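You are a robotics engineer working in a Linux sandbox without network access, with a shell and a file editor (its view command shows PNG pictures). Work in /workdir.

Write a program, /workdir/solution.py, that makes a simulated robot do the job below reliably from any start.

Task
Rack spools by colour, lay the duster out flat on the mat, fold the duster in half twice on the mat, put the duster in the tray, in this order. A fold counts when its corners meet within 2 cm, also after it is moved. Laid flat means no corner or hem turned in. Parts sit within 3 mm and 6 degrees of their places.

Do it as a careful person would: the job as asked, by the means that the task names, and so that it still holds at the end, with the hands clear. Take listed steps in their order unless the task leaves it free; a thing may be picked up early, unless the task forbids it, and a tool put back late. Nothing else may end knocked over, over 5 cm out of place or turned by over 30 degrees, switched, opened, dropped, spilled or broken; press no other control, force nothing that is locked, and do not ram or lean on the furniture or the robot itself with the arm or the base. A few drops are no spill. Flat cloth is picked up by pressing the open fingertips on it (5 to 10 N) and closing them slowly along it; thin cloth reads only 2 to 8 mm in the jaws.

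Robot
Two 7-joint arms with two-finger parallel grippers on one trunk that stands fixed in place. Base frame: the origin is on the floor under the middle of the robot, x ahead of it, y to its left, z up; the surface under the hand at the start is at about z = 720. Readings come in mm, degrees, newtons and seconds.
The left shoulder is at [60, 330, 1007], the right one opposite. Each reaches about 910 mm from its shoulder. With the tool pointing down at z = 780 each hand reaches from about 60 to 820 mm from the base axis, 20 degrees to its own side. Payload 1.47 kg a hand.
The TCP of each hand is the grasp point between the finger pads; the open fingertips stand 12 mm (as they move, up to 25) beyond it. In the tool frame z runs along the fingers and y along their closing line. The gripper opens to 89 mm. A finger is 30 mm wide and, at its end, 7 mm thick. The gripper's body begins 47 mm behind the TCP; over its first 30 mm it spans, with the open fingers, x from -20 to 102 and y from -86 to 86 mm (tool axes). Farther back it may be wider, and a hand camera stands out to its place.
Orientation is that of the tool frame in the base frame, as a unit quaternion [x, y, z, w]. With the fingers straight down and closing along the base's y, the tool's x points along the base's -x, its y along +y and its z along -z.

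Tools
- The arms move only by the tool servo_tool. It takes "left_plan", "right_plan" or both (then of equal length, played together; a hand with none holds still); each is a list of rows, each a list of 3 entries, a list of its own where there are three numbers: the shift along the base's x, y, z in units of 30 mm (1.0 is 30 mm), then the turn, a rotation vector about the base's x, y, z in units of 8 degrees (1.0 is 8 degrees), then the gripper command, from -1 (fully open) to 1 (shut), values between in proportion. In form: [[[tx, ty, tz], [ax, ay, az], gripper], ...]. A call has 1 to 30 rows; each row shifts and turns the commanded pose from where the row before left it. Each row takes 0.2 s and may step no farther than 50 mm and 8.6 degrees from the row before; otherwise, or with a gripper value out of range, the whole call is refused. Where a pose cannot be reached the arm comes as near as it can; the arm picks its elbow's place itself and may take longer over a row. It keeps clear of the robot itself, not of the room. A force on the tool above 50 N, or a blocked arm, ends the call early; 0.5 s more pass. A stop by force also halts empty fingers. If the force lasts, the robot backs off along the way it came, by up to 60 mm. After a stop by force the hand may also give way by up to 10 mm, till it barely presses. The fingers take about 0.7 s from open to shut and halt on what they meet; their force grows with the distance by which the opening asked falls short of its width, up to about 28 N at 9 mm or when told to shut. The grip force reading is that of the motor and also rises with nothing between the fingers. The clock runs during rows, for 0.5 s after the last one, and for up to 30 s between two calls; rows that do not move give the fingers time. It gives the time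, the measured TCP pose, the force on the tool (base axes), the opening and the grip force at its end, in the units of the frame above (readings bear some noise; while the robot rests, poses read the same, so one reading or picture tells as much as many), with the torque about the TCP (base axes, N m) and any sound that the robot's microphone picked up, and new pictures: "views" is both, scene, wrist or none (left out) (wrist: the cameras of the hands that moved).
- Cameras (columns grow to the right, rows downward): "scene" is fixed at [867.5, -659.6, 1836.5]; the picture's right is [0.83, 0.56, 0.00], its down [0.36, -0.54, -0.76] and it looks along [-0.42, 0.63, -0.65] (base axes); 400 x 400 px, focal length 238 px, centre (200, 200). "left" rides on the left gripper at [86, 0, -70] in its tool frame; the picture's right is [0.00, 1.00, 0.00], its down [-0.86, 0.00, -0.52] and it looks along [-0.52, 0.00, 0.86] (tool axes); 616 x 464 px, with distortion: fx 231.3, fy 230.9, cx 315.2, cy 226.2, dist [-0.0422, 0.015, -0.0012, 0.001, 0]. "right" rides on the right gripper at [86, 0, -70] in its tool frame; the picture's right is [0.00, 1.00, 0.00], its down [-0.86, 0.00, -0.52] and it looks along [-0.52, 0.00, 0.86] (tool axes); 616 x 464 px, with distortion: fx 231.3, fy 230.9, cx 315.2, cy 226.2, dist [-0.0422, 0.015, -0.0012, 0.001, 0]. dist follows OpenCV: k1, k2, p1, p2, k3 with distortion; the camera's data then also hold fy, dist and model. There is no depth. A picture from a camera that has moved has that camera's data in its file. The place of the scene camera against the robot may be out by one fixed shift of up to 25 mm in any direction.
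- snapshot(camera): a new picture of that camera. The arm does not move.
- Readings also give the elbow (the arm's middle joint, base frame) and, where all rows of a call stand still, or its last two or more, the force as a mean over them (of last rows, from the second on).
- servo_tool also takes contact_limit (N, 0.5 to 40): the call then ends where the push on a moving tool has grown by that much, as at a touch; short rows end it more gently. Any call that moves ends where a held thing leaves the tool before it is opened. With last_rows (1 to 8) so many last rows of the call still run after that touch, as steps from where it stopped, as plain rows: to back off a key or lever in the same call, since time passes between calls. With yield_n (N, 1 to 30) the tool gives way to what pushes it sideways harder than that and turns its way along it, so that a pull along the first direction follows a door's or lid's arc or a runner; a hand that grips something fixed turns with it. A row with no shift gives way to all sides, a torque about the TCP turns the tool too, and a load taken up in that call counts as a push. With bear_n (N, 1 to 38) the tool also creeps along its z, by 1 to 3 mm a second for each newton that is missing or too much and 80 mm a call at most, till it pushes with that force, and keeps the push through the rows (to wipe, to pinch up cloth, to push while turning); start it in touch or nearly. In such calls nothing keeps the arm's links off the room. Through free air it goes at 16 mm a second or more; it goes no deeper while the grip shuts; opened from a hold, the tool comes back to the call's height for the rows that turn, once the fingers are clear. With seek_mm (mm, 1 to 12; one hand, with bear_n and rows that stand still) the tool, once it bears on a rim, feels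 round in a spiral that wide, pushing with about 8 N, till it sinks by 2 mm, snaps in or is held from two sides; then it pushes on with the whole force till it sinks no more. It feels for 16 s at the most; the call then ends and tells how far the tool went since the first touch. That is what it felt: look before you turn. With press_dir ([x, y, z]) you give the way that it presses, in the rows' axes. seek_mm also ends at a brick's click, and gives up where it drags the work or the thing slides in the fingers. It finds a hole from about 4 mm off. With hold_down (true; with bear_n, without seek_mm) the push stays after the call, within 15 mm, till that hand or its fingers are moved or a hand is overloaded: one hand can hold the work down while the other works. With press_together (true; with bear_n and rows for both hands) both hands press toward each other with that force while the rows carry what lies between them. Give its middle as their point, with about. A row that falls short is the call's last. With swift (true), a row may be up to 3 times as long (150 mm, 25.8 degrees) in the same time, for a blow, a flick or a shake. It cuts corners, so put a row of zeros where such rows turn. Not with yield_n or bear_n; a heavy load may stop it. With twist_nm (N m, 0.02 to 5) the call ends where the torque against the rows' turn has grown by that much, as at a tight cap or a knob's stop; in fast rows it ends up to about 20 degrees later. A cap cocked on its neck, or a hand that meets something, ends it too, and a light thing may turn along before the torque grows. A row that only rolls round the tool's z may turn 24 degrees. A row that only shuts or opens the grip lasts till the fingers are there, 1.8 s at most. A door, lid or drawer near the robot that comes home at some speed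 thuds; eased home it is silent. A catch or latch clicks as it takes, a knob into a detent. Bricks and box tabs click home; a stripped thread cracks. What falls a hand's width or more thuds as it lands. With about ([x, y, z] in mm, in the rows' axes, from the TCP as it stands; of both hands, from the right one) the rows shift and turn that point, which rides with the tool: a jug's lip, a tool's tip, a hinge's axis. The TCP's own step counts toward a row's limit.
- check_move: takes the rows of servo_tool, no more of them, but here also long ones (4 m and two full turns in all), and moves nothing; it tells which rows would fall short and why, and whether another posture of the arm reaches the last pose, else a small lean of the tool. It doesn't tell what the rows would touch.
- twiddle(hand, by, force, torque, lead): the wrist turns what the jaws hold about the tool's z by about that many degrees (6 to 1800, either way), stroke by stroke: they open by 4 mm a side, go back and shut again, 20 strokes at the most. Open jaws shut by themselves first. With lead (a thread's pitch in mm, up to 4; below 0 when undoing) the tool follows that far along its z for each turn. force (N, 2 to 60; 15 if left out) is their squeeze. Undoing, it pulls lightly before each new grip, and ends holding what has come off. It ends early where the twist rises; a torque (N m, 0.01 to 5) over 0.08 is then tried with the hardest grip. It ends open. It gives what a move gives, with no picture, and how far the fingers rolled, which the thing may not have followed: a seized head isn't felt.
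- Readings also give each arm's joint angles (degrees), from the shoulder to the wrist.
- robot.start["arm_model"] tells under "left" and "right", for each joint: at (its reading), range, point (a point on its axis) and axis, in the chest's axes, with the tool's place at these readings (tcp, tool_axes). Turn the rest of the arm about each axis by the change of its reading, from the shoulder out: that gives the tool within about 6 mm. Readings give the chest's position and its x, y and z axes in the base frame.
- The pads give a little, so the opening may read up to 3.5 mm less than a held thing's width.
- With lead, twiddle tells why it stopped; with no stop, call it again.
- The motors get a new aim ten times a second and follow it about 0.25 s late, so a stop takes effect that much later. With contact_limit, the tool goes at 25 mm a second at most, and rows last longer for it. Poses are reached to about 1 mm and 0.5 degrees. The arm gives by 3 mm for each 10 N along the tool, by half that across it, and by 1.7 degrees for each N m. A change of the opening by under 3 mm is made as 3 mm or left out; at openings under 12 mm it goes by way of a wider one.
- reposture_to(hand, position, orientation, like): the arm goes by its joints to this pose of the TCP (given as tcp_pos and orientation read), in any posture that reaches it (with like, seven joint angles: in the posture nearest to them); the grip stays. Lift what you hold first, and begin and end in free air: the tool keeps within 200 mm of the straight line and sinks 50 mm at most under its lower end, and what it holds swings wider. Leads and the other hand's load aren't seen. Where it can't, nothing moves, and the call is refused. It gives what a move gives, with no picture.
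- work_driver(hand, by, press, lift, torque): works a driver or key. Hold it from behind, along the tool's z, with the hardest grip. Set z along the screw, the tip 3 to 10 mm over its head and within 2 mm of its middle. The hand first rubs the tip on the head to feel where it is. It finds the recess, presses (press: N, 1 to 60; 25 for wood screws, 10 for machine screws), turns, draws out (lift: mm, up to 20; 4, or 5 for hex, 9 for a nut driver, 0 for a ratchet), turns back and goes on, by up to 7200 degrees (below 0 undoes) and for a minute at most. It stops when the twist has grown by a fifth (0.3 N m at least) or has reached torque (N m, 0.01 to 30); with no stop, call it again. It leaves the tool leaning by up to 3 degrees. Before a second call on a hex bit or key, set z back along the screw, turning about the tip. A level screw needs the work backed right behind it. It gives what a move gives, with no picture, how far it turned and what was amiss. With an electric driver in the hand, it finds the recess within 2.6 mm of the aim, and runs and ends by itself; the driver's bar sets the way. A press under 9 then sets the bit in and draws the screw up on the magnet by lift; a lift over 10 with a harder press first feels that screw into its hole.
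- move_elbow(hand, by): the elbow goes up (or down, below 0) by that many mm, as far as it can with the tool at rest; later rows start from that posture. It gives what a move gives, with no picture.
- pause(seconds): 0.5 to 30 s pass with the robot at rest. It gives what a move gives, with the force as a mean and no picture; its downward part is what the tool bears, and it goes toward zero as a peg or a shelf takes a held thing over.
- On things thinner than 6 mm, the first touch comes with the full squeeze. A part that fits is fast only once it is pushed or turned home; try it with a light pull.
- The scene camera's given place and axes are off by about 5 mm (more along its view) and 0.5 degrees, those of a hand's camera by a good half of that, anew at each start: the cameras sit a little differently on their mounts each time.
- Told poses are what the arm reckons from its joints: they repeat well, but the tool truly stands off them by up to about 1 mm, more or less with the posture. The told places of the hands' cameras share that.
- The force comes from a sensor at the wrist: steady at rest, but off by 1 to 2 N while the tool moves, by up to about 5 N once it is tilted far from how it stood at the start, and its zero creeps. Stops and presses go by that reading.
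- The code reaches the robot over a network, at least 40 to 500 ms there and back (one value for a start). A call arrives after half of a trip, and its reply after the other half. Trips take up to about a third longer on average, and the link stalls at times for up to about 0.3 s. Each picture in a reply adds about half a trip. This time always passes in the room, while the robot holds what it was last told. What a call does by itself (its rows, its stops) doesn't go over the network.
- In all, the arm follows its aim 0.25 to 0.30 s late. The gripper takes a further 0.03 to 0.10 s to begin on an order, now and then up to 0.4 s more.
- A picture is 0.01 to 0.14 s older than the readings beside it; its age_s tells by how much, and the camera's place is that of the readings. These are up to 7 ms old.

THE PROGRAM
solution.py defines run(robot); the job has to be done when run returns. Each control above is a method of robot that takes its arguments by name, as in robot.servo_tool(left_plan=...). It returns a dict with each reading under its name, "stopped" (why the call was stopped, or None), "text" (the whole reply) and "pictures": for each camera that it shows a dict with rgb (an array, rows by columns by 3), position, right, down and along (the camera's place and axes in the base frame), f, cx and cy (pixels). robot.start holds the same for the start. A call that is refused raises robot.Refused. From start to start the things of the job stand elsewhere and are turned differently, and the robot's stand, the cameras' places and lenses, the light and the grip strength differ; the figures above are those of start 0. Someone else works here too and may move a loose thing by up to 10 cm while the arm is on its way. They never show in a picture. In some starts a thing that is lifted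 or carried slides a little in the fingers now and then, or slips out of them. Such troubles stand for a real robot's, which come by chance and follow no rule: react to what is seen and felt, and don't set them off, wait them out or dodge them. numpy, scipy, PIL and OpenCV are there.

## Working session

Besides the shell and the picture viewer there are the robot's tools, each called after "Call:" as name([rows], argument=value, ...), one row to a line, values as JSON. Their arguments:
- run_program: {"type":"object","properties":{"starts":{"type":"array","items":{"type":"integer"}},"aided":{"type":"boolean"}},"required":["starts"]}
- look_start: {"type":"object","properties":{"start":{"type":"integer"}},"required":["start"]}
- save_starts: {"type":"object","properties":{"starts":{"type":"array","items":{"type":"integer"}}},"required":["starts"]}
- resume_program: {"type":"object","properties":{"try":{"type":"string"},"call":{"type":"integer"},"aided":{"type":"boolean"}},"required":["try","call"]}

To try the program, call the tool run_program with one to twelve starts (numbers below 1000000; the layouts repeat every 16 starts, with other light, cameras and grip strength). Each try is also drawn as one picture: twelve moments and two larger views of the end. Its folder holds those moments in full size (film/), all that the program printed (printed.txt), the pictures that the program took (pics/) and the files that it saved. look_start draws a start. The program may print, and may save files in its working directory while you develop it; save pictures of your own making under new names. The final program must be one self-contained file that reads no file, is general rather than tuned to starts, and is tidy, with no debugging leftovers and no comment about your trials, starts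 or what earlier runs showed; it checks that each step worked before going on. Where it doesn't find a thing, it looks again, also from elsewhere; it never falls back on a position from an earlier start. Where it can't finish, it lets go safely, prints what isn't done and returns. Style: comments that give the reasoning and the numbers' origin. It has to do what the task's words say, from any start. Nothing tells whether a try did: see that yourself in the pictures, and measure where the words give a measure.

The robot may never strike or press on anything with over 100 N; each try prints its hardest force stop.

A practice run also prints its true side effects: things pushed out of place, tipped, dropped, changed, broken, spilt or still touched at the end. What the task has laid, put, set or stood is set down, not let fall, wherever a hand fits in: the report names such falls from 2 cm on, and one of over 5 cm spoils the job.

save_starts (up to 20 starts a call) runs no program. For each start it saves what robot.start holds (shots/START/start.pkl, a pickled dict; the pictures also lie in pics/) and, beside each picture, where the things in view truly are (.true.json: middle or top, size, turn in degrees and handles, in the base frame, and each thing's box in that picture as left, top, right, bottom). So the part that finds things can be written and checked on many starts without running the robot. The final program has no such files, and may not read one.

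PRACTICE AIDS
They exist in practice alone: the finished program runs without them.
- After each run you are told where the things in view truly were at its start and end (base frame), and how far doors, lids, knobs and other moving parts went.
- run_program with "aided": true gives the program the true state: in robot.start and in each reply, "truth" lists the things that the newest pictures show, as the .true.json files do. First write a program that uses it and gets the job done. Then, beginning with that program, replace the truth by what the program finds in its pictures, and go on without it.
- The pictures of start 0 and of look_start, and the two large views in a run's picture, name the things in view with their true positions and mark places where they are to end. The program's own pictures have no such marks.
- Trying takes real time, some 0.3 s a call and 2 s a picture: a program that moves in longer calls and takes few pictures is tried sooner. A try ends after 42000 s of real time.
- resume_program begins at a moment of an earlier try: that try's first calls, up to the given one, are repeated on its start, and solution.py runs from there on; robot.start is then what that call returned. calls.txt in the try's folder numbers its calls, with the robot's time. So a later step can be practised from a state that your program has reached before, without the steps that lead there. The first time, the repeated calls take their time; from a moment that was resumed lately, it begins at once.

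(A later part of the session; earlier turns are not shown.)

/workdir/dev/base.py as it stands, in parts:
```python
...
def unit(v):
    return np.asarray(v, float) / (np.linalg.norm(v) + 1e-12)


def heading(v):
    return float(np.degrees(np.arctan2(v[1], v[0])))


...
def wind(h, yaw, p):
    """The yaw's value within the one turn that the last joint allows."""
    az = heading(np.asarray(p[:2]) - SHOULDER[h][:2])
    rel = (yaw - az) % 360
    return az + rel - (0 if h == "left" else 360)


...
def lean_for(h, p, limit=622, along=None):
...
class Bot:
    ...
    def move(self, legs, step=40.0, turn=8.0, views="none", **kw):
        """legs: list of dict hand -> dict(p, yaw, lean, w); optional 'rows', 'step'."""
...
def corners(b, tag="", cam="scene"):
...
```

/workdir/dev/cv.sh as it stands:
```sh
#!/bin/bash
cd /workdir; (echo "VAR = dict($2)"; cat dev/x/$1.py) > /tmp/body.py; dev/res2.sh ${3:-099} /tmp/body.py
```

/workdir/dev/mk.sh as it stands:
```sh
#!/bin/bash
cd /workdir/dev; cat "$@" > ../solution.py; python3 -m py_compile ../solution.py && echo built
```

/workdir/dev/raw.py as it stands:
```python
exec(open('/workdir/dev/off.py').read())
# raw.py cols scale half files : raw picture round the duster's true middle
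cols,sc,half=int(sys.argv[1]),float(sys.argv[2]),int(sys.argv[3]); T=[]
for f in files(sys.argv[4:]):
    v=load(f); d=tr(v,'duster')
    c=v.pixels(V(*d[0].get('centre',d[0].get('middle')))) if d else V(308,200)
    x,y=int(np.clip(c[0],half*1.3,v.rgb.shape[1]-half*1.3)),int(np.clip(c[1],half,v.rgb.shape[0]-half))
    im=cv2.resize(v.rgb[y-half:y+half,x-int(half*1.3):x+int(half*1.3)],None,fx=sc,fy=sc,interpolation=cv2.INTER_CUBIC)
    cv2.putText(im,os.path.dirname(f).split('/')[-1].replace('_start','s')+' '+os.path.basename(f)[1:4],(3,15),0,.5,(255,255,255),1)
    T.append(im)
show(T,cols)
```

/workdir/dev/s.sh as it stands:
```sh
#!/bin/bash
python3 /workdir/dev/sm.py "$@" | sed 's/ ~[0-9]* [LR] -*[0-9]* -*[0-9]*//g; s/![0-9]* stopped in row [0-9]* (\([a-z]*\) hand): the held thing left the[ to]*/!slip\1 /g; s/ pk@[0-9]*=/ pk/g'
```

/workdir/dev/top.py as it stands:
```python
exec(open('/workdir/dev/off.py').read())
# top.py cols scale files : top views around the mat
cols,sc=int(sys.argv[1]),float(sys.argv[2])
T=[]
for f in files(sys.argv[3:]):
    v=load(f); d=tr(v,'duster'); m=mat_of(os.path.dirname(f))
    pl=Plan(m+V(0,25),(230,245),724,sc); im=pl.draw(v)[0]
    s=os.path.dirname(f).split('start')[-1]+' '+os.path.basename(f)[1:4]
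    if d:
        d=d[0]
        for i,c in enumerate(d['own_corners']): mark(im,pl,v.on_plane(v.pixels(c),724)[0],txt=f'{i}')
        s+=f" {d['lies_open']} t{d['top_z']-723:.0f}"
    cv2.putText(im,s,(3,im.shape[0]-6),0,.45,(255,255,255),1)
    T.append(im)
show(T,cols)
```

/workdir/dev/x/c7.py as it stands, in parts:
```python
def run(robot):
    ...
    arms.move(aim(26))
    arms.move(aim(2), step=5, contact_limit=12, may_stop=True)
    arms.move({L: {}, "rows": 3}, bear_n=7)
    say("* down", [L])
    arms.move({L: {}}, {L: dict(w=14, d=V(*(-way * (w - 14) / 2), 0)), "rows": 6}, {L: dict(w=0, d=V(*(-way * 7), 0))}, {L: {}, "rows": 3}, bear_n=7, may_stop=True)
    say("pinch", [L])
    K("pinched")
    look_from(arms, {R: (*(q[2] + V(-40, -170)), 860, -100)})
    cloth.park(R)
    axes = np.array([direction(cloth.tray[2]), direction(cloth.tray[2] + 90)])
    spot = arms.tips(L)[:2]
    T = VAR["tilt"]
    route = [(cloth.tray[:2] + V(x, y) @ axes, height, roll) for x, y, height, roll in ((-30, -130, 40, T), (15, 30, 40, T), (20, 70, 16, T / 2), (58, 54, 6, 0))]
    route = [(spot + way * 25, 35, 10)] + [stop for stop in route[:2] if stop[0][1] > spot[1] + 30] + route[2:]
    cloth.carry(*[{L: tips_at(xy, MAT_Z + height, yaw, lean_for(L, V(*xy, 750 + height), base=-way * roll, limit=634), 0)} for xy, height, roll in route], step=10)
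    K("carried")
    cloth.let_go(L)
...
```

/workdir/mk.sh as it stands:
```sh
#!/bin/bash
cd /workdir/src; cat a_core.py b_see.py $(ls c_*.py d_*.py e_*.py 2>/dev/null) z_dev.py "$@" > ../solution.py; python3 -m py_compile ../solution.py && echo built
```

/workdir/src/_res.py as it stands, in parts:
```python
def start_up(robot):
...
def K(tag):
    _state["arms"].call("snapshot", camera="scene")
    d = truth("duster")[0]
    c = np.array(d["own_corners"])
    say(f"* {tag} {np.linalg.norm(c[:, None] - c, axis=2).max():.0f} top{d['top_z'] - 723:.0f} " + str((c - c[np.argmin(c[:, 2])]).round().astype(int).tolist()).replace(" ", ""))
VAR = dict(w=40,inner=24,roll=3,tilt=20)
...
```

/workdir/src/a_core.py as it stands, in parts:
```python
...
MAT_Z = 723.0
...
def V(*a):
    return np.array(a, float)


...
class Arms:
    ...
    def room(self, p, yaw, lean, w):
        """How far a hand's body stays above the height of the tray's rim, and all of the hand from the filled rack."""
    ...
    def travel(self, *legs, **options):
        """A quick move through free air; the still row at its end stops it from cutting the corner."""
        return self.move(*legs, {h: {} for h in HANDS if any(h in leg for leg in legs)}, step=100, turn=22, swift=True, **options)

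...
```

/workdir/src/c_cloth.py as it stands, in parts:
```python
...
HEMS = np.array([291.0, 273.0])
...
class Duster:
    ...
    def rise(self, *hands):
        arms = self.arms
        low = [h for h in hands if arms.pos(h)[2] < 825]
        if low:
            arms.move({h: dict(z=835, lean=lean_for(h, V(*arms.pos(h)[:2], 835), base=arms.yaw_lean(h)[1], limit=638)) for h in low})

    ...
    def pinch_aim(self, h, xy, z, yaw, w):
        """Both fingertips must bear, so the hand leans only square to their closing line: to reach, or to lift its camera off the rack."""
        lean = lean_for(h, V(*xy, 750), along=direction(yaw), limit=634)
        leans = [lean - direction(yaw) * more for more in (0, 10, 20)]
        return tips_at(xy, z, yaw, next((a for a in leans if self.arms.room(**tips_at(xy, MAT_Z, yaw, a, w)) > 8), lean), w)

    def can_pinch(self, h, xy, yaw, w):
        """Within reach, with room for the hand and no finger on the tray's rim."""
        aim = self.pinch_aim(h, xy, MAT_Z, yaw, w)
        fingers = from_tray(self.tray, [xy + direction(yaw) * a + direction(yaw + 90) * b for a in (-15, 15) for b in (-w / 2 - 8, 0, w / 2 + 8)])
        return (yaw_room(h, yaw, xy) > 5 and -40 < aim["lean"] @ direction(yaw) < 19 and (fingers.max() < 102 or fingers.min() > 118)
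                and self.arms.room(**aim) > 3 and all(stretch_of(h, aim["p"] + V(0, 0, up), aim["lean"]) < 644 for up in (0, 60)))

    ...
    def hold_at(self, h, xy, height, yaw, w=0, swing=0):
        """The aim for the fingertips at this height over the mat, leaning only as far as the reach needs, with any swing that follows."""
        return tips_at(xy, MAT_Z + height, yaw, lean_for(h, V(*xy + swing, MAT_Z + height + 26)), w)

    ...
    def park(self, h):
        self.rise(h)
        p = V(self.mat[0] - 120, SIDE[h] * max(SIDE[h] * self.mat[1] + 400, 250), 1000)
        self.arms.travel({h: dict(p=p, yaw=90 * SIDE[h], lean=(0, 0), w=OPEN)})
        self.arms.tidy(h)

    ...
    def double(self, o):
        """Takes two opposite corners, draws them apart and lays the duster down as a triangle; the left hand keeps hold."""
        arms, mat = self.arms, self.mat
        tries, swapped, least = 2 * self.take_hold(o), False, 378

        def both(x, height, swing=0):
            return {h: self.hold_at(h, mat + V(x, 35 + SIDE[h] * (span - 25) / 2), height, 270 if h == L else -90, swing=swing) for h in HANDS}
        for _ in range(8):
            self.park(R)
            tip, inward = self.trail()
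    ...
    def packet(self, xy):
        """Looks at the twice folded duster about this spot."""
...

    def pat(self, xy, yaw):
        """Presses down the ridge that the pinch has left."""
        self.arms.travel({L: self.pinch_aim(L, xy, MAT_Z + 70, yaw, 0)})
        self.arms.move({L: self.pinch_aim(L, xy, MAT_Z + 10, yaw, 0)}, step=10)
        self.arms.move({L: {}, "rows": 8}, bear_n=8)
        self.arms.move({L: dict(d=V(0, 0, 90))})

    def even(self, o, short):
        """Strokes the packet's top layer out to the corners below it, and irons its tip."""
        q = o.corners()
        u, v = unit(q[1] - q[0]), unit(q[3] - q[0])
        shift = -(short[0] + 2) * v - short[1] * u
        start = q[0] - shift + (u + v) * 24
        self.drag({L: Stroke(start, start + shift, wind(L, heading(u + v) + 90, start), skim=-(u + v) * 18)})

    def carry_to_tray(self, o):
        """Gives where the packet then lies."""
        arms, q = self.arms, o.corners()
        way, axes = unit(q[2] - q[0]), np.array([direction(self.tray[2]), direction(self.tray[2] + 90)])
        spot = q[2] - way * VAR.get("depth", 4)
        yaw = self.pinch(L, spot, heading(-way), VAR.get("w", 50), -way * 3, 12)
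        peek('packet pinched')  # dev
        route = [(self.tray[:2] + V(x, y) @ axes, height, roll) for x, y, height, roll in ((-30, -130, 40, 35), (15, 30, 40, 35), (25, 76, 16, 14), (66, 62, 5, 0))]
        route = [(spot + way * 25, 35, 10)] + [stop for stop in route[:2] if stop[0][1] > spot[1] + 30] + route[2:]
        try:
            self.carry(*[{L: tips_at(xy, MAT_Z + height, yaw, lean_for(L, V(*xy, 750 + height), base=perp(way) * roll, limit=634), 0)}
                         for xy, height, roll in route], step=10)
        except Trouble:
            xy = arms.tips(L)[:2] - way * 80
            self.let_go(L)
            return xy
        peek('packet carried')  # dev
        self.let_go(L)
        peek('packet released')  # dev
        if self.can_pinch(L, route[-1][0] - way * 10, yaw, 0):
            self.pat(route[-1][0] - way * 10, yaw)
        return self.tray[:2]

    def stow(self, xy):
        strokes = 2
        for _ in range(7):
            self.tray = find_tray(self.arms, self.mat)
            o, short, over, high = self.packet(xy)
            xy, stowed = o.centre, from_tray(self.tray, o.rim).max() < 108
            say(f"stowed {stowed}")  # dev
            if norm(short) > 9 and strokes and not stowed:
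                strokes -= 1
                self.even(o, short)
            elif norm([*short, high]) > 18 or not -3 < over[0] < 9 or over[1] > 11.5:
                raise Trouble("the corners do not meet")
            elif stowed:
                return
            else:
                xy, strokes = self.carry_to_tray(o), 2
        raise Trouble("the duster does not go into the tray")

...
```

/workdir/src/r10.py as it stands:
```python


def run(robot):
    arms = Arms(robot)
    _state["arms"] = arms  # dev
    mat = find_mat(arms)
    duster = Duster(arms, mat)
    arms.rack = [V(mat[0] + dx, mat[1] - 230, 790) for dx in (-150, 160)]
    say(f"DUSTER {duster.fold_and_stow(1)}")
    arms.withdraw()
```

```bash
cd /workdir && grep -E "down|pinch" runs/143_start133/log.txt; python3 dev/raw.py 1 3 110 143s133:12r
```

```text
[9 t=293] * down | l [639, 99, 750] y140 l-2,-3 F[-1.2, 0.2, 6.3] g40.4
[10 t=296] pinch | l [629, 86, 751] y140 l-1,-3 F[1.0, 2.2, 6.9] g0.0
[11 t=296] * pinched 13 top20 [[5,-1,1],[0,1,1],[0,0,0],[5,6,10]]
```

View /workdir/dev/v/a.png

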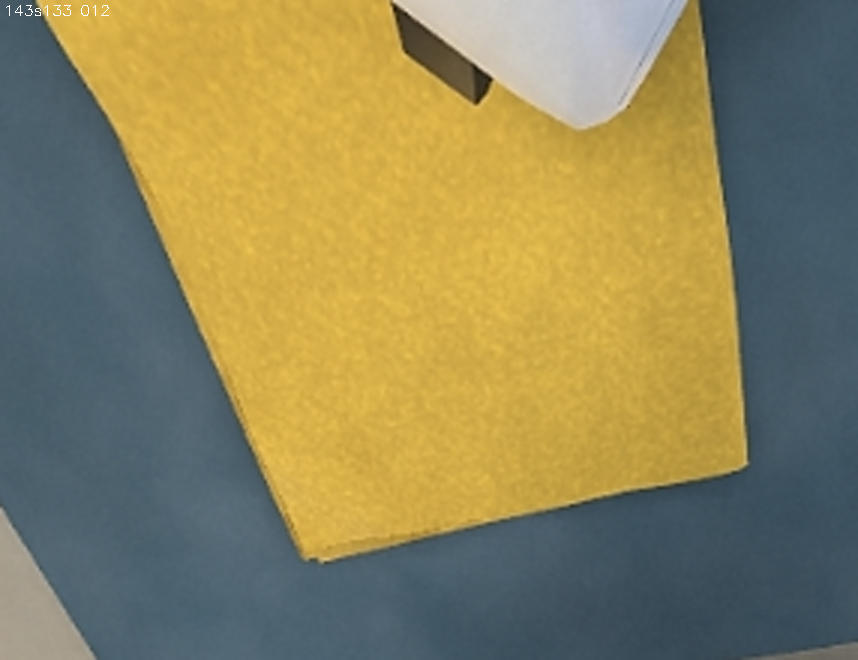

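```bash
cd /workdir && sed -i 's/^    look_from(arms, {R.*$//; s/^    cloth.park(R)$/    if arms.gap(L) < 0.8: return/' dev/x/c7.py && dev/cv.sh c7 "w=48,inner=34,roll=7,tilt=20" 138
```

```text
built
```

Call:
resume_program(try="138_start133", call=109, aided=true)

```text
start 133: the program ran to its end; ended at 326 s after 23 calls; force stops 0; side effects: none; picture: runs/144_start133/film.png
truly, at the start (base frame, mm): spool middle [522.0, -315.0, 746.0], turned -111.0 degrees; spool middle [424.0, -279.0, 746.0], turned -122.0 degrees; spool middle [685.0, -358.0, 746.0], turned -49.0 degrees; spool middle [543.0, -240.0, 746.0], turned 153.0 degrees; spool middle [435.0, -370.0, 746.0], turned -135.0 degrees; spool middle [701.0, -268.0, 746.0], turned 61.0 degrees; duster middle [481.0, 428.0, 734.0], its own corners [[506.0, 545.0, 721.0], [475.0, 458.0, 720.0], [448.0, 404.0, 741.0], [557.0, 490.0, 721.0]], 31% lying open; mat top [600.0, 75.0, 723.0], turned -90.0 degrees; duster tray top [730.0, 400.0, 724.0], turned -90.0 degrees; blue shorts middle [604.0, -698.0, 740.0], its own corners (two of the hem, then the upper outer ends) [[666.0, -774.0, 751.0], [566.0, -705.0, 721.0], [669.0, -686.0, 722.0], [642.0, -793.0, 730.0]], the middle of its top edge [714.0, -754.0, 723.0], 25% lying open
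truly, at the end (base frame, mm): spool middle [522.0, -315.0, 746.0], turned -111.0 degrees; spool middle [424.0, -279.0, 746.0], turned -122.0 degrees; spool middle [685.0, -358.0, 746.0], turned -49.0 degrees; spool middle [543.0, -240.0, 746.0], turned 153.0 degrees; spool middle [435.0, -370.0, 746.0], turned -135.0 degrees; spool middle [701.0, -268.0, 746.0], turned 61.0 degrees; duster middle [713.0, 387.0, 728.0], its own corners [[651.0, 320.0, 727.0], [633.0, 324.0, 726.0], [633.0, 322.0, 725.0], [654.0, 333.0, 734.0]], 28% lying open; mat top [600.0, 75.0, 723.0], turned -90.0 degrees; duster tray top [731.0, 400.0, 724.0], turned -90.0 degrees; tray middle [731.0, 400.0, 731.0], turned -90.0 degrees; spool rack middle [605.0, -155.0, 749.0], turned -90.0 degrees; mug middle [915.0, 692.0, 767.0], turned -50.0 degrees
```

```bash
cd /workdir && dev/s.sh 144; cat > dev/x/c5.py <<'E'


def run(robot):
    arms, cloth = start_up(robot)
    cloth.hems = HEMS[::-1]
    o, *_ = cloth.packet(cloth.mat + V(-30, -40))
    K("mat")
    xy = cloth.carry_to_tray(o)
    K("tray")
    cloth.packet(xy)
E
dev/cv.sh c5 "depth=-5,w=36" 138
```

```text
== 133: pk11 [2 0][3.2 1.3] high 5 * mat 11 top15 [[3,-4,1],[0,1,1],[0,0,0],[3,2,10]] * down g1.6 * pinched 13 top31 [[4,-2,1],[0,0,0],[1,-1,0],[5,8,9]] * carried 27 top43 [[17,0,3],[0,3,1],[0,0,0],[21,13,11]] * tray 25 top32 [[18,-2,2],[0,2,1],[0,0,0],[21,11,9]] pk25 [14 19][-0.3 16.3] high 1
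built
```

Call:
resume_program(try="138_start133", call=109, aided=true)

```text
start 133: the program ran to its end; ended at 342 s after 31 calls; force stops 0; side effects: none; picture: runs/145_start133/film.png
truly, at the start (base frame, mm): spool middle [522.0, -315.0, 746.0], turned -111.0 degrees; spool middle [424.0, -279.0, 746.0], turned -122.0 degrees; spool middle [685.0, -358.0, 746.0], turned -49.0 degrees; spool middle [543.0, -240.0, 746.0], turned 153.0 degrees; spool middle [435.0, -370.0, 746.0], turned -135.0 degrees; spool middle [701.0, -268.0, 746.0], turned 61.0 degrees; duster middle [481.0, 428.0, 734.0], its own corners [[506.0, 545.0, 721.0], [475.0, 458.0, 720.0], [448.0, 404.0, 741.0], [557.0, 490.0, 721.0]], 31% lying open; mat top [600.0, 75.0, 723.0], turned -90.0 degrees; duster tray top [730.0, 400.0, 724.0], turned -90.0 degrees; blue shorts middle [604.0, -698.0, 740.0], its own corners (two of the hem, then the upper outer ends) [[666.0, -774.0, 751.0], [566.0, -705.0, 721.0], [669.0, -686.0, 722.0], [642.0, -793.0, 730.0]], the middle of its top edge [714.0, -754.0, 723.0], 25% lying open
truly, at the end (base frame, mm): spool middle [522.0, -315.0, 746.0], turned -111.0 degrees; spool middle [424.0, -279.0, 746.0], turned -122.0 degrees; spool middle [685.0, -358.0, 746.0], turned -49.0 degrees; spool middle [543.0, -240.0, 746.0], turned 153.0 degrees; spool middle [435.0, -370.0, 746.0], turned -135.0 degrees; spool middle [701.0, -268.0, 746.0], turned 61.0 degrees; duster middle [729.0, 394.0, 727.0], its own corners [[687.0, 308.0, 726.0], [680.0, 308.0, 726.0], [679.0, 308.0, 725.0], [686.0, 319.0, 735.0]], 26% lying open; mat top [600.0, 75.0, 723.0], turned -90.0 degrees; duster tray top [730.0, 400.0, 724.0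], turned -90.0 degrees; tray middle [730.0, 400.0, 731.0], turned -90.0 degrees; spool rack middle [605.0, -155.0, 749.0], turned -90.0 degrees; mug middle [915.0, 692.0, 767.0], turned -50.0 degrees
```

```bash
cd /workdir && dev/s.sh 145; ls runs/14[45]_start133/ | grep -E "p0.*(left|right).png"
```

```text
== 133: pk11 [2 0][3.6 1.3] high 5 * mat 11 top15 [[3,-4,1],[0,1,1],[0,0,0],[3,2,10]] !slipleft g1.6 g2.4 pk16 pk16 pk16 * tray 16 top17 [[8,0,1],[1,0,1],[0,0,0],[7,11,10]] pk16 [9 7][1.5 5.6] high 2
p003_left.png
p004_left.png
p022_left.png
p023_left.png
p003_left.png
p004_left.png
p030_left.png
p031_left.png
```

```bash
cd /workdir && grep -hE "packet (0|1)" runs/138_start*/log.txt | cut -c1-150; cat > dev/x/c8.py <<'E'


def run(robot):
    arms, cloth = start_up(robot)
    cloth.hems = HEMS[::-1]
    o, *_ = cloth.packet(cloth.mat + V(-30, -40))
    K("mat")
    q = o.corners()
    u, v = unit(q[2] - q[3]), unit(q[2] - q[1])
    if VAR.get("iron"):
        for a in VAR["iron"]:
            xy = q[2] - u * a - v * 12
            cloth.pat(xy, wind(L, heading(-v), xy))
        K("ironed")
        o, *_ = cloth.packet(o.centre)
    if VAR.get("hold"):
        xy = q[0] + (u + v) * 25
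        yaw = wind(R, heading(u), xy)
        arms.travel({L: dict(p=V(*(q[2] + v * 30), 900), yaw=225, lean=lean_for(L, V(*q[2], 900)))})
        arms.travel({R: cloth.pinch_aim(R, xy, MAT_Z + 90, yaw, 0)})
        arms.move({R: cloth.pinch_aim(R, xy, MAT_Z + 10, yaw, 0)}, step=10)
        arms.move({R: {}, "rows": 8}, bear_n=6, hold_down=True)
        pinch = cloth.pinch
        def p2(*a):
            y = pinch(*a)
            arms.move({R: dict(d=V(0, 0, 90))})
            return y
        cloth.pinch = p2
    xy = cloth.carry_to_tray(o)
    K("tray")
    cloth.packet(xy)
E
dev/cv.sh c8 "depth=4,w=50,iron=(15,50)" 138
```

```text
[150 t=445] packet 1.01 area 20.1 open 0.25 top 735 [[509,-92,726],[510,-93,724],[511,-88,724],[508,-89,730]]
[170 t=491] packet 0.97 area 19.3 open 0.24 top 748 [[671,283,726],[671,283,725],[672,285,725],[668,304,729]]
[126 t=310] packet 1.03 area 20.4 open 0.26 top 739 [[416,-96,727],[411,-91,725],[409,-91,724],[411,-89,730]]
[146 t=354] packet 1.03 area 20.5 open 0.26 top 748 [[570,282,729],[564,285,727],[562,282,726],[570,306,730]]
[109 t=280] packet 1.03 area 20.5 open 0.27 top 738 [[512,-47,725],[509,-42,725],[509,-43,724],[512,-41,734]]
[129 t=325] packet 1.04 area 20.6 open 0.25 top 750 [[678,325,726],[676,326,726],[677,324,725],[670,358,732]]
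[103 t=308] packet 1.06 area 21.1 open 0.27 top 739 [[408,-90,732],[399,-82,730],[402,-78,726],[404,-84,726]]
[123 t=360] packet 0.99 area 19.6 open 0.25 top 755 [[585,273,733],[578,285,728],[578,279,726],[581,275,726]]
[95 t=294] packet 1.06 area 21.0 open 0.27 top 739 [[519,-101,725],[515,-94,724],[512,-91,724],[513,-95,728]]
[115 t=348] packet 1.05 area 20.9 open 0.27 top 743 [[686,258,727],[682,264,725],[678,266,725],[684,262,730]]
[118 t=315] packet 1.04 area 20.7 open 0.26 top 735 [[511,-145,726],[513,-143,724],[510,-142,724],[511,-141,727]]
[138 t=364] packet 0.93 area 18.5 open 0.23 top 750 [[658,248,728],[657,249,726],[656,243,725],[659,261,728]]
[119 t=319] packet 1.05 area 20.8 open 0.27 top 738 [[474,-248,730],[472,-239,725],[470,-240,724],[471,-235,728]]
[139 t=369] packet 1.07 area 21.2 open 0.27 top 747 [[689,122,732],[681,123,726],[679,118,725],[688,147,729]]
built
```

Call:
resume_program(try="138_start133", call=109, aided=true)

```text
start 133: the program ran to its end; ended at 349 s after 35 calls; force stops 0; side effects: none; picture: runs/146_start133/film.png
truly, at the start (base frame, mm): spool middle [522.0, -315.0, 746.0], turned -111.0 degrees; spool middle [424.0, -279.0, 746.0], turned -122.0 degrees; spool middle [685.0, -358.0, 746.0], turned -49.0 degrees; spool middle [543.0, -240.0, 746.0], turned 153.0 degrees; spool middle [435.0, -370.0, 746.0], turned -135.0 degrees; spool middle [701.0, -268.0, 746.0], turned 61.0 degrees; duster middle [481.0, 428.0, 734.0], its own corners [[506.0, 545.0, 721.0], [475.0, 458.0, 720.0], [448.0, 404.0, 741.0], [557.0, 490.0, 721.0]], 31% lying open; mat top [600.0, 75.0, 723.0], turned -90.0 degrees; duster tray top [730.0, 400.0, 724.0], turned -90.0 degrees; blue shorts middle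 [604.0, -698.0, 740.0], its own corners (two of the hem, then the upper outer ends) [[666.0, -774.0, 751.0], [566.0, -705.0, 721.0], [669.0, -686.0, 722.0], [642.0, -793.0, 730.0]], the middle of its top edge [714.0, -754.0, 723.0], 25% lying open
truly, at the end (base frame, mm): spool middle [522.0, -315.0, 746.0], turned -111.0 degrees; spool middle [424.0, -279.0, 746.0], turned -122.0 degrees; spool middle [685.0, -358.0, 746.0], turned -49.0 degrees; spool middle [543.0, -240.0, 746.0], turned 153.0 degrees; spool middle [435.0, -370.0, 746.0], turned -135.0 degrees; spool middle [701.0, -268.0, 746.0], turned 61.0 degrees; duster middle [728.0, 404.0, 729.0], its own corners [[652.0, 347.0, 728.0], [649.0, 349.0, 727.0], [650.0, 340.0, 728.0], [656.0, 360.0, 735.0]], 25% lying open; mat top [600.0, 75.0, 723.0], turned -90.0 degrees; duster tray top [730.0, 400.0, 724.0], turned -90.0 degrees; tray middle [730.0, 400.0, 731.0], turned -90.0 degrees; mug middle [915.0, 692.0, 767.0], turned -50.0 degrees; spool rack middle [605.0, -155.0, 749.0], turned -90.0 degrees
```

```bash
cd /workdir && dev/s.sh 146; dev/cv.sh c8 "depth=4,w=50,hold=1" 138
```

```text
== 133: pk11 [2 0][3.2 1.3] high 5 * mat 11 top15 [[3,-4,1],[0,1,1],[0,0,0],[3,2,10]] * ironed 11 top16 [[3,-3,1],[0,1,1],[0,0,0],[3,3,10]] pk11 [2 0][3.8 1.5] high 5 g2.8 pk18 pk26 pk25 * tray 22 top25 [[3,-2,1],[0,0,0],[1,-9,1],[7,11,8]] pk22 [23 2][-0.4 3.8] high 2
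built
```

Call:
resume_program(try="138_start133", call=109, aided=true)

```text
start 133: the program ran to its end; ended at 336 s after 29 calls; force stops 0; side effects: none; picture: runs/147_start133/film.png
truly, at the start (base frame, mm): spool middle [522.0, -315.0, 746.0], turned -111.0 degrees; spool middle [424.0, -279.0, 746.0], turned -122.0 degrees; spool middle [685.0, -358.0, 746.0], turned -49.0 degrees; spool middle [543.0, -240.0, 746.0], turned 153.0 degrees; spool middle [435.0, -370.0, 746.0], turned -135.0 degrees; spool middle [701.0, -268.0, 746.0], turned 61.0 degrees; duster middle [481.0, 428.0, 734.0], its own corners [[506.0, 545.0, 721.0], [475.0, 458.0, 720.0], [448.0, 404.0, 741.0], [557.0, 490.0, 721.0]], 31% lying open; mat top [600.0, 75.0, 723.0], turned -90.0 degrees; duster tray top [730.0, 400.0, 724.0], turned -90.0 degrees; blue shorts middle [604.0, -698.0, 740.0], its own corners (two of the hem, then the upper outer ends) [[666.0, -774.0, 751.0], [566.0, -705.0, 721.0], [669.0, -686.0, 722.0], [642.0, -793.0, 730.0]], the middle of its top edge [714.0, -754.0, 723.0], 25% lying open
truly, at the end (base frame, mm): spool middle [522.0, -315.0, 746.0], turned -111.0 degrees; spool middle [424.0, -279.0, 746.0], turned -122.0 degrees; spool middle [685.0, -358.0, 746.0], turned -49.0 degrees; spool middle [543.0, -240.0, 746.0], turned 153.0 degrees; spool middle [435.0, -370.0, 746.0], turned -135.0 degrees; spool middle [701.0, -268.0, 746.0], turned 61.0 degrees; duster middle [733.0, 397.0, 728.0], its own corners [[666.0, 327.0, 726.0], [662.0, 329.0, 726.0], [662.0, 328.0, 725.0], [666.0, 338.0, 735.0]], 26% lying open; mat top [600.0, 75.0, 723.0], turned -90.0 degrees; duster tray top [730.0, 400.0, 724.0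], turned -90.0 degrees; tray middle [730.0, 400.0, 731.0], turned -90.0 degrees; spool rack middle [605.0, -155.0, 749.0], turned -90.0 degrees; mug middle [915.0, 692.0, 767.0], turned -50.0 degrees
```

```bash
cd /workdir && dev/s.sh 147
```

```text
== 133: pk11 [2 0][3.2 1.3] high 5 * mat 11 top15 [[3,-4,1],[0,1,1],[0,0,0],[3,2,10]] g3.6 pk12 pk15 pk15 * tray 15 top18 [[4,-1,1],[0,1,1],[0,0,0],[4,10,10]] pk15 [11 2][1 1.9] high 2
```

```bash
cd /workdir && python3 - <<'E'
p='src/c_cloth.py'; s=open(p).read()
a=s.index("    def pat(self, xy, yaw):"); b=s.index("    def even(self")
s=s[:a]+'''    def press(self, h, xy, yaw, w):
        """Sets the fingertips on the packet, where they go on pressing until the hand rises. Does nothing where they find no room."""
        if self.can_pinch(h, xy, yaw, w):
            self.arms.travel({h: self.pinch_aim(h, xy, MAT_Z + 85, yaw, w)})
            self.arms.move({h: self.pinch_aim(h, xy, MAT_Z + 10, yaw, w)}, step=10)
            self.arms.move({h: {}, "rows": 8}, bear_n=8, hold_down=True)

'''+s[b:]
s=s.replace('''        yaw = self.pinch(L, spot, heading(-way), VAR.get("w", 50), -way * 3, 12)
''','''        arms.travel({L: self.hold_at(L, spot + way * 20, 150, wind(L, heading(-way), spot), 50)})
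        u, v = unit(q[1] - q[0]), unit(q[3] - q[0])
        self.press(R, q[0] + u * 52 + v * 22, wind(R, heading(v), q[0]), 56)
        yaw = self.pinch(L, spot, heading(-way), VAR.get("w", 50), -way * 3, 12)
        self.rise(R)
''')
s=s.replace('''        if self.can_pinch(L, route[-1][0] - way * 10, yaw, 0):
            self.pat(route[-1][0] - way * 10, yaw)
''','''        self.press(L, route[-1][0] - way * 10, yaw, 0)
''')
s=s.replace('''        for _ in range(7):
            self.tray = find_tray''','''        for _ in range(7):
            self.rise(L)
            self.park(R)
            self.tray = find_tray''')
s=s.replace("as a triangle; the left hand keeps hold","as a triangle; the right hand keeps hold")
open(p,'w').write(s)
E
sed -i 's/^    K("tray")$/    cloth.rise(L); cloth.park(R); K("tray")/' dev/x/c5.py; dev/cv.sh c5 "depth=5,w=50" 138
```

```text
built
```

Call:
resume_program(try="138_start133", call=109, aided=true)

```text
start 133: the program ran to its end; ended at 340 s after 30 calls; force stops 0; side effects: none; picture: runs/148_start133/film.png
truly, at the start (base frame, mm): spool middle [522.0, -315.0, 746.0], turned -111.0 degrees; spool middle [424.0, -279.0, 746.0], turned -122.0 degrees; spool middle [685.0, -358.0, 746.0], turned -49.0 degrees; spool middle [543.0, -240.0, 746.0], turned 153.0 degrees; spool middle [435.0, -370.0, 746.0], turned -135.0 degrees; spool middle [701.0, -268.0, 746.0], turned 61.0 degrees; duster middle [481.0, 428.0, 734.0], its own corners [[506.0, 545.0, 721.0], [475.0, 458.0, 720.0], [448.0, 404.0, 741.0], [557.0, 490.0, 721.0]], 31% lying open; mat top [600.0, 75.0, 723.0], turned -90.0 degrees; duster tray top [730.0, 400.0, 724.0], turned -90.0 degrees; blue shorts middle [604.0,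 -698.0, 740.0], its own corners (two of the hem, then the upper outer ends) [[666.0, -774.0, 751.0], [566.0, -705.0, 721.0], [669.0, -686.0, 722.0], [642.0, -793.0, 730.0]], the middle of its top edge [714.0, -754.0, 723.0], 25% lying open
truly, at the end (base frame, mm): spool middle [522.0, -315.0, 746.0], turned -111.0 degrees; spool middle [424.0, -279.0, 746.0], turned -122.0 degrees; spool middle [685.0, -358.0, 746.0], turned -49.0 degrees; spool middle [543.0, -240.0, 746.0], turned 153.0 degrees; spool middle [435.0, -370.0, 746.0], turned -135.0 degrees; spool middle [701.0, -268.0, 746.0], turned 61.0 degrees; duster middle [740.0, 393.0, 727.0], its own corners [[683.0, 316.0, 726.0], [678.0, 317.0, 726.0], [678.0, 315.0, 725.0], [682.0, 327.0, 736.0]], 26% lying open; mat top [600.0, 75.0, 723.0], turned -90.0 degrees; duster tray top [729.0, 401.0, 724.0], turned -90.0 degrees; tray middle [729.0, 401.0, 731.0], turned -90.0 degrees; mug middle [915.0, 692.0, 767.0], turned -50.0 degrees; spool rack middle [605.0, -155.0, 749.0], turned -90.0 degrees
```

```bash
cd /workdir && dev/s.sh 148; grep "~" runs/148*/log.txt; sed -n 290,312p src/c_cloth.py
```

```text
== 133: pk11 [2 0][3.6 1.3] high 5 * mat 11 top15 [[3,-4,1],[0,1,1],[0,0,0],[3,2,10]] g2.4 pk12 pk17 pk17 * tray 17 top18 [[5,1,1],[0,2,1],[0,0,0],[4,12,11]] pk17 [9 2][1.3 1.8] high 3
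            at = {R: xy, L: xy + across * span}
            base = {R: -perp(across) * min(60 * up, np.degrees(np.arcsin(np.clip((xy[0] - 215) / 273, 0, 1)))), L: -across * 45 * up}
            yaws = {R: yaw[R] + turn * part, L: yaw[L] + turn * part - 45 * up}
            z = {R: MAT_Z + height, L: MAT_Z + height - 25 * up}
            return {h: tips_at(at[h], z[h], yaws[h], lean_for(h, V(*at[h], z[h] + 26), base=base[h]), 0) for h in HANDS}
        hang, start = V(510, mat[1] - 100), mat + V(-157, -100)
        self.carry(both(grip, 60, 0, 0.1) | {"step": 20}, both((grip + hang) / 2, 200, 0.5, 0.6), both(hang, 320, 1, 1), step=30)
        span = self.tauten(280, 10) - 10
        self.shake(HANDS, V(1, 0))
        arms.call("snapshot", camera="scene"); say_cloth("hanging"); say_joints()  # dev
        self.carry(both(start, 290, 1, 1), {h: {} for h in HANDS} | {"rows": 4})
        legs = []
        for run, height in ((0, 262), (22, 225), (80, 190), (150, 155), (215, 112), (265, 62), (295, 15)):
            up = height / 270
            legs.append(both(start + V(run, 0), height, 1, up) | {L: both(start + V(run * 0.95, 0), max(height, 20), 1, up)[L]})
        self.carry(*legs, step=30)
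        self.carry({h: self.pinch_aim(h, arms.tips(h)[:2], MAT_Z + 3, yaw[h] + turn, 0) for h in HANDS}, step=9)
        peek("laid")  # dev
        self.unpinch(L, R)

    def take_far_corners(self, o):
        right, left = o.tips()[1:3]
        self.take_tip(R, right, o.wedge(right)[0])
```

```bash
cd /workdir && python3 - <<'E'
p='src/c_cloth.py'; s=open(p).read()
s=s.replace('''    def press(self, h, xy, yaw, w):''','''    def press(self, h, xy, yaw, w, slide=(0, 0)):''')
s=s.replace('''            self.arms.move({h: {}, "rows": 8}, bear_n=8, hold_down=True)
''','''            self.arms.move({h: {}, "rows": 8}, {h: dict(d=V(*slide, 0))}, step=2, bear_n=6, hold_down=True)
''')
s=s.replace("wind(R, heading(v), q[0]), 56)","wind(R, heading(v), q[0]), 56, -v * 7)")
open(p,'w').write(s)
E
dev/cv.sh c5 "depth=5,w=50" 138
```

```text
built
```

Call:
resume_program(try="138_start133", call=109, aided=true)

```text
start 133: the program ran to its end; ended at 343 s after 30 calls; force stops 0; side effects: none; picture: runs/149_start133/film.png
truly, at the start (base frame, mm): spool middle [522.0, -315.0, 746.0], turned -111.0 degrees; spool middle [424.0, -279.0, 746.0], turned -122.0 degrees; spool middle [685.0, -358.0, 746.0], turned -49.0 degrees; spool middle [543.0, -240.0, 746.0], turned 153.0 degrees; spool middle [435.0, -370.0, 746.0], turned -135.0 degrees; spool middle [701.0, -268.0, 746.0], turned 61.0 degrees; duster middle [481.0, 428.0, 734.0], its own corners [[506.0, 545.0, 721.0], [475.0, 458.0, 720.0], [448.0, 404.0, 741.0], [557.0, 490.0, 721.0]], 31% lying open; mat top [600.0, 75.0, 723.0], turned -90.0 degrees; duster tray top [730.0, 400.0, 724.0], turned -90.0 degrees; blue shorts middle [604.0, -698.0, 740.0], its own corners (two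 of the hem, then the upper outer ends) [[666.0, -774.0, 751.0], [566.0, -705.0, 721.0], [669.0, -686.0, 722.0], [642.0, -793.0, 730.0]], the middle of its top edge [714.0, -754.0, 723.0], 25% lying open
truly, at the end (base frame, mm): spool middle [522.0, -315.0, 746.0], turned -111.0 degrees; spool middle [424.0, -279.0, 746.0], turned -122.0 degrees; spool middle [685.0, -358.0, 746.0], turned -49.0 degrees; spool middle [543.0, -240.0, 746.0], turned 153.0 degrees; spool middle [435.0, -370.0, 746.0], turned -135.0 degrees; spool middle [701.0, -268.0, 746.0], turned 61.0 degrees; duster middle [734.0, 397.0, 729.0], its own corners [[667.0, 331.0, 727.0], [662.0, 333.0, 726.0], [663.0, 327.0, 725.0], [668.0, 338.0, 735.0]], 23% lying open; mat top [600.0, 75.0, 723.0], turned -90.0 degrees; duster tray top [730.0, 400.0, 724.0], turned -90.0 degrees; tray middle [730.0, 400.0, 731.0], turned -90.0 degrees; mug middle [915.0, 692.0, 767.0], turned -50.0 degrees; spool rack middle [605.0, -155.0, 749.0], turned -90.0 degrees
```

Call:
resume_program(try="138_start137", call=118, aided=true)

```text
start 137: the program ran to its end; ended at 383 s after 30 calls; force stops 0; side effects: none; picture: runs/150_start137/film.png
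truly, at the start (base frame, mm): spool middle [570.0, -417.0, 746.0], turned -19.0 degrees; spool middle [474.0, -346.0, 746.0], turned -55.0 degrees; spool middle [717.0, -467.0, 746.0], turned -45.0 degrees; spool middle [600.0, -326.0, 746.0], turned -2.0 degrees; spool middle [454.0, -445.0, 746.0], turned 10.0 degrees; spool middle [667.0, -346.0, 746.0], turned 19.0 degrees; duster middle [468.0, 258.0, 735.0], its own corners [[476.0, 380.0, 721.0], [443.0, 270.0, 721.0], [436.0, 210.0, 731.0], [517.0, 299.0, 721.0]], 33% lying open; mat top [600.0, -25.0, 723.0], turned -90.0 degrees; duster tray top [730.0, 300.0, 724.0], turned -90.0 degrees; tray middle [730.0, 300.0, 731.0], turned -90.0 degrees; blue shorts middle [604.0, -798.0, 740.0], its own corners (two of the hem, then the upper outer ends) [[666.0, -874.0, 751.0], [566.0, -805.0, 721.0], [669.0, -786.0, 722.0], [642.0, -893.0, 730.0]], the middle of its top edge [714.0, -854.0, 723.0], 25% lying open
truly, at the end (base frame, mm): spool middle [570.0, -417.0, 746.0], turned -19.0 degrees; spool middle [474.0, -346.0, 746.0], turned -55.0 degrees; spool middle [717.0, -467.0, 746.0], turned -45.0 degrees; spool middle [600.0, -326.0, 746.0], turned -2.0 degrees; spool middle [454.0, -445.0, 746.0], turned 10.0 degrees; spool middle [667.0, -346.0, 746.0], turned 19.0 degrees; duster middle [730.0, 287.0, 727.0], its own corners [[672.0, 210.0, 727.0], [670.0, 212.0, 725.0], [667.0, 214.0, 725.0], [673.0, 212.0, 728.0]], 27% lying open; mat top [600.0, -25.0, 723.0], turned -90.0 degrees; duster tray top [730.0, 300.0, 724.0], turned -90.0 degrees; tray middle [730.0, 300.0, 731.0], turned -90.0 degrees; spool rack middle [605.0, -255.0, 749.0], turned -90.0 degrees; mug middle [915.0, 592.0,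 767.0], turned -50.0 degrees
```

```bash
cd /workdir && dev/s.sh 149; dev/s.sh 150; python3 dev/top.py 4 1.25 138s130:76l,84l,92l,100l,108l,116l,132l,140l
```

```text
== 133: pk11 [2 0][3.6 1.3] high 5 * mat 11 top15 [[3,-4,1],[0,1,1],[0,0,0],[3,2,10]] g2.8 pk10 pk19 pk17 * tray 16 top24 [[4,4,2],[-1,6,1],[0,0,0],[5,11,10]] pk16 [10 4][-6.5 2.5] high 2
== 137: pk4 [2 0][3.9 0.5] high 1 * mat 4 top12 [[-2,-2,2],[0,0,0],[-3,1,0],[-2,2,3]] g2.4 pk6 pk7 pk7 * tray 7 top18 [[2,-2,2],[0,0,0],[-3,2,0],[3,0,3]] pk7 [0 2][3.8 4.1] high 5
```

View /workdir/dev/v/a.png

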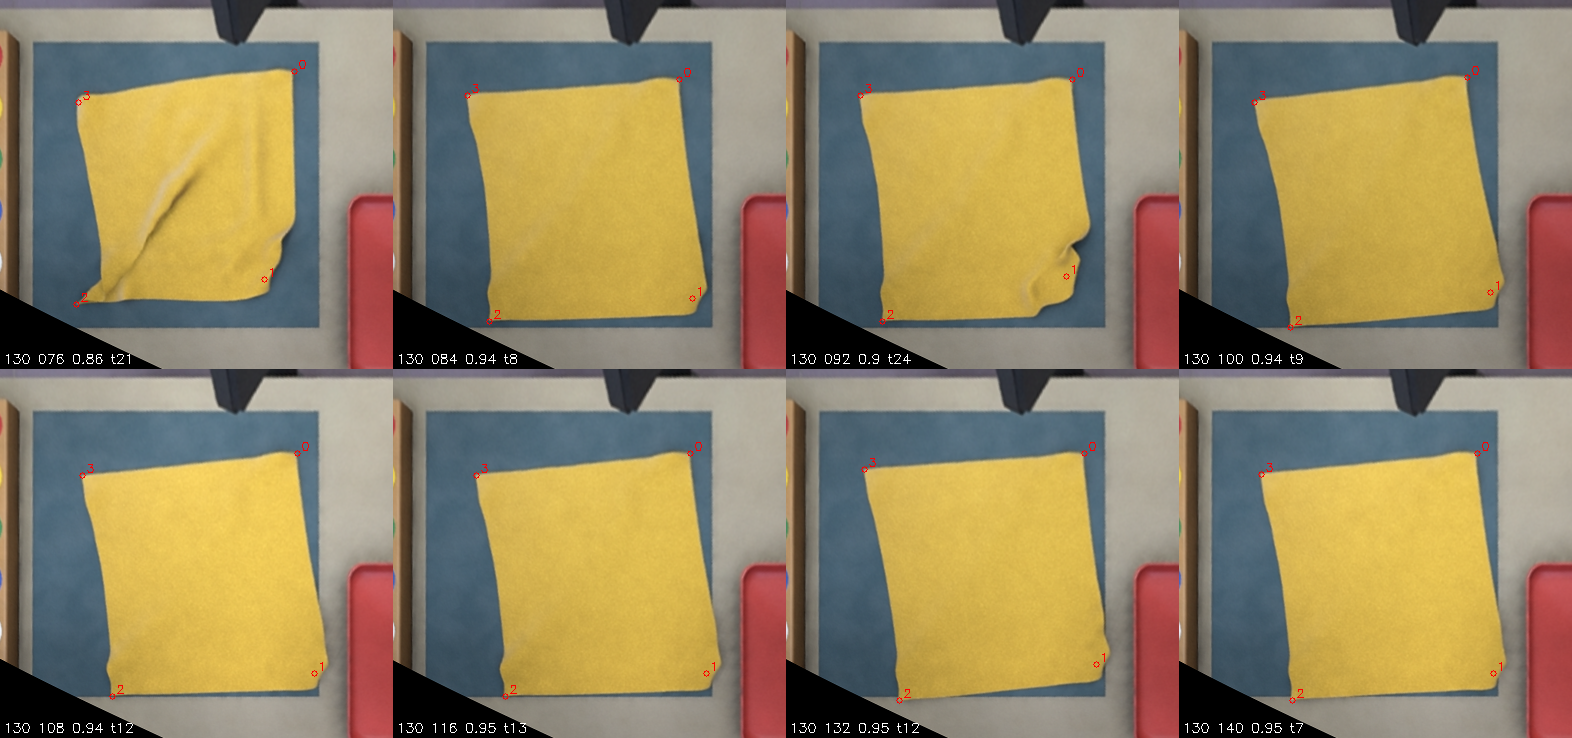

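```bash
cd /workdir && sed -i 's/VAR.get("depth", 4)/5/; s/VAR.get("w", 50)/50/' src/c_cloth.py && grep -n VAR src/c_cloth.py; sed -i 's/fold_and_stow(1)/fold_and_stow(2)/' src/r10.py && ./mk.sh r10.py && cp src/c_cloth.py dev/c_cloth_151.py
```

```text
built
```

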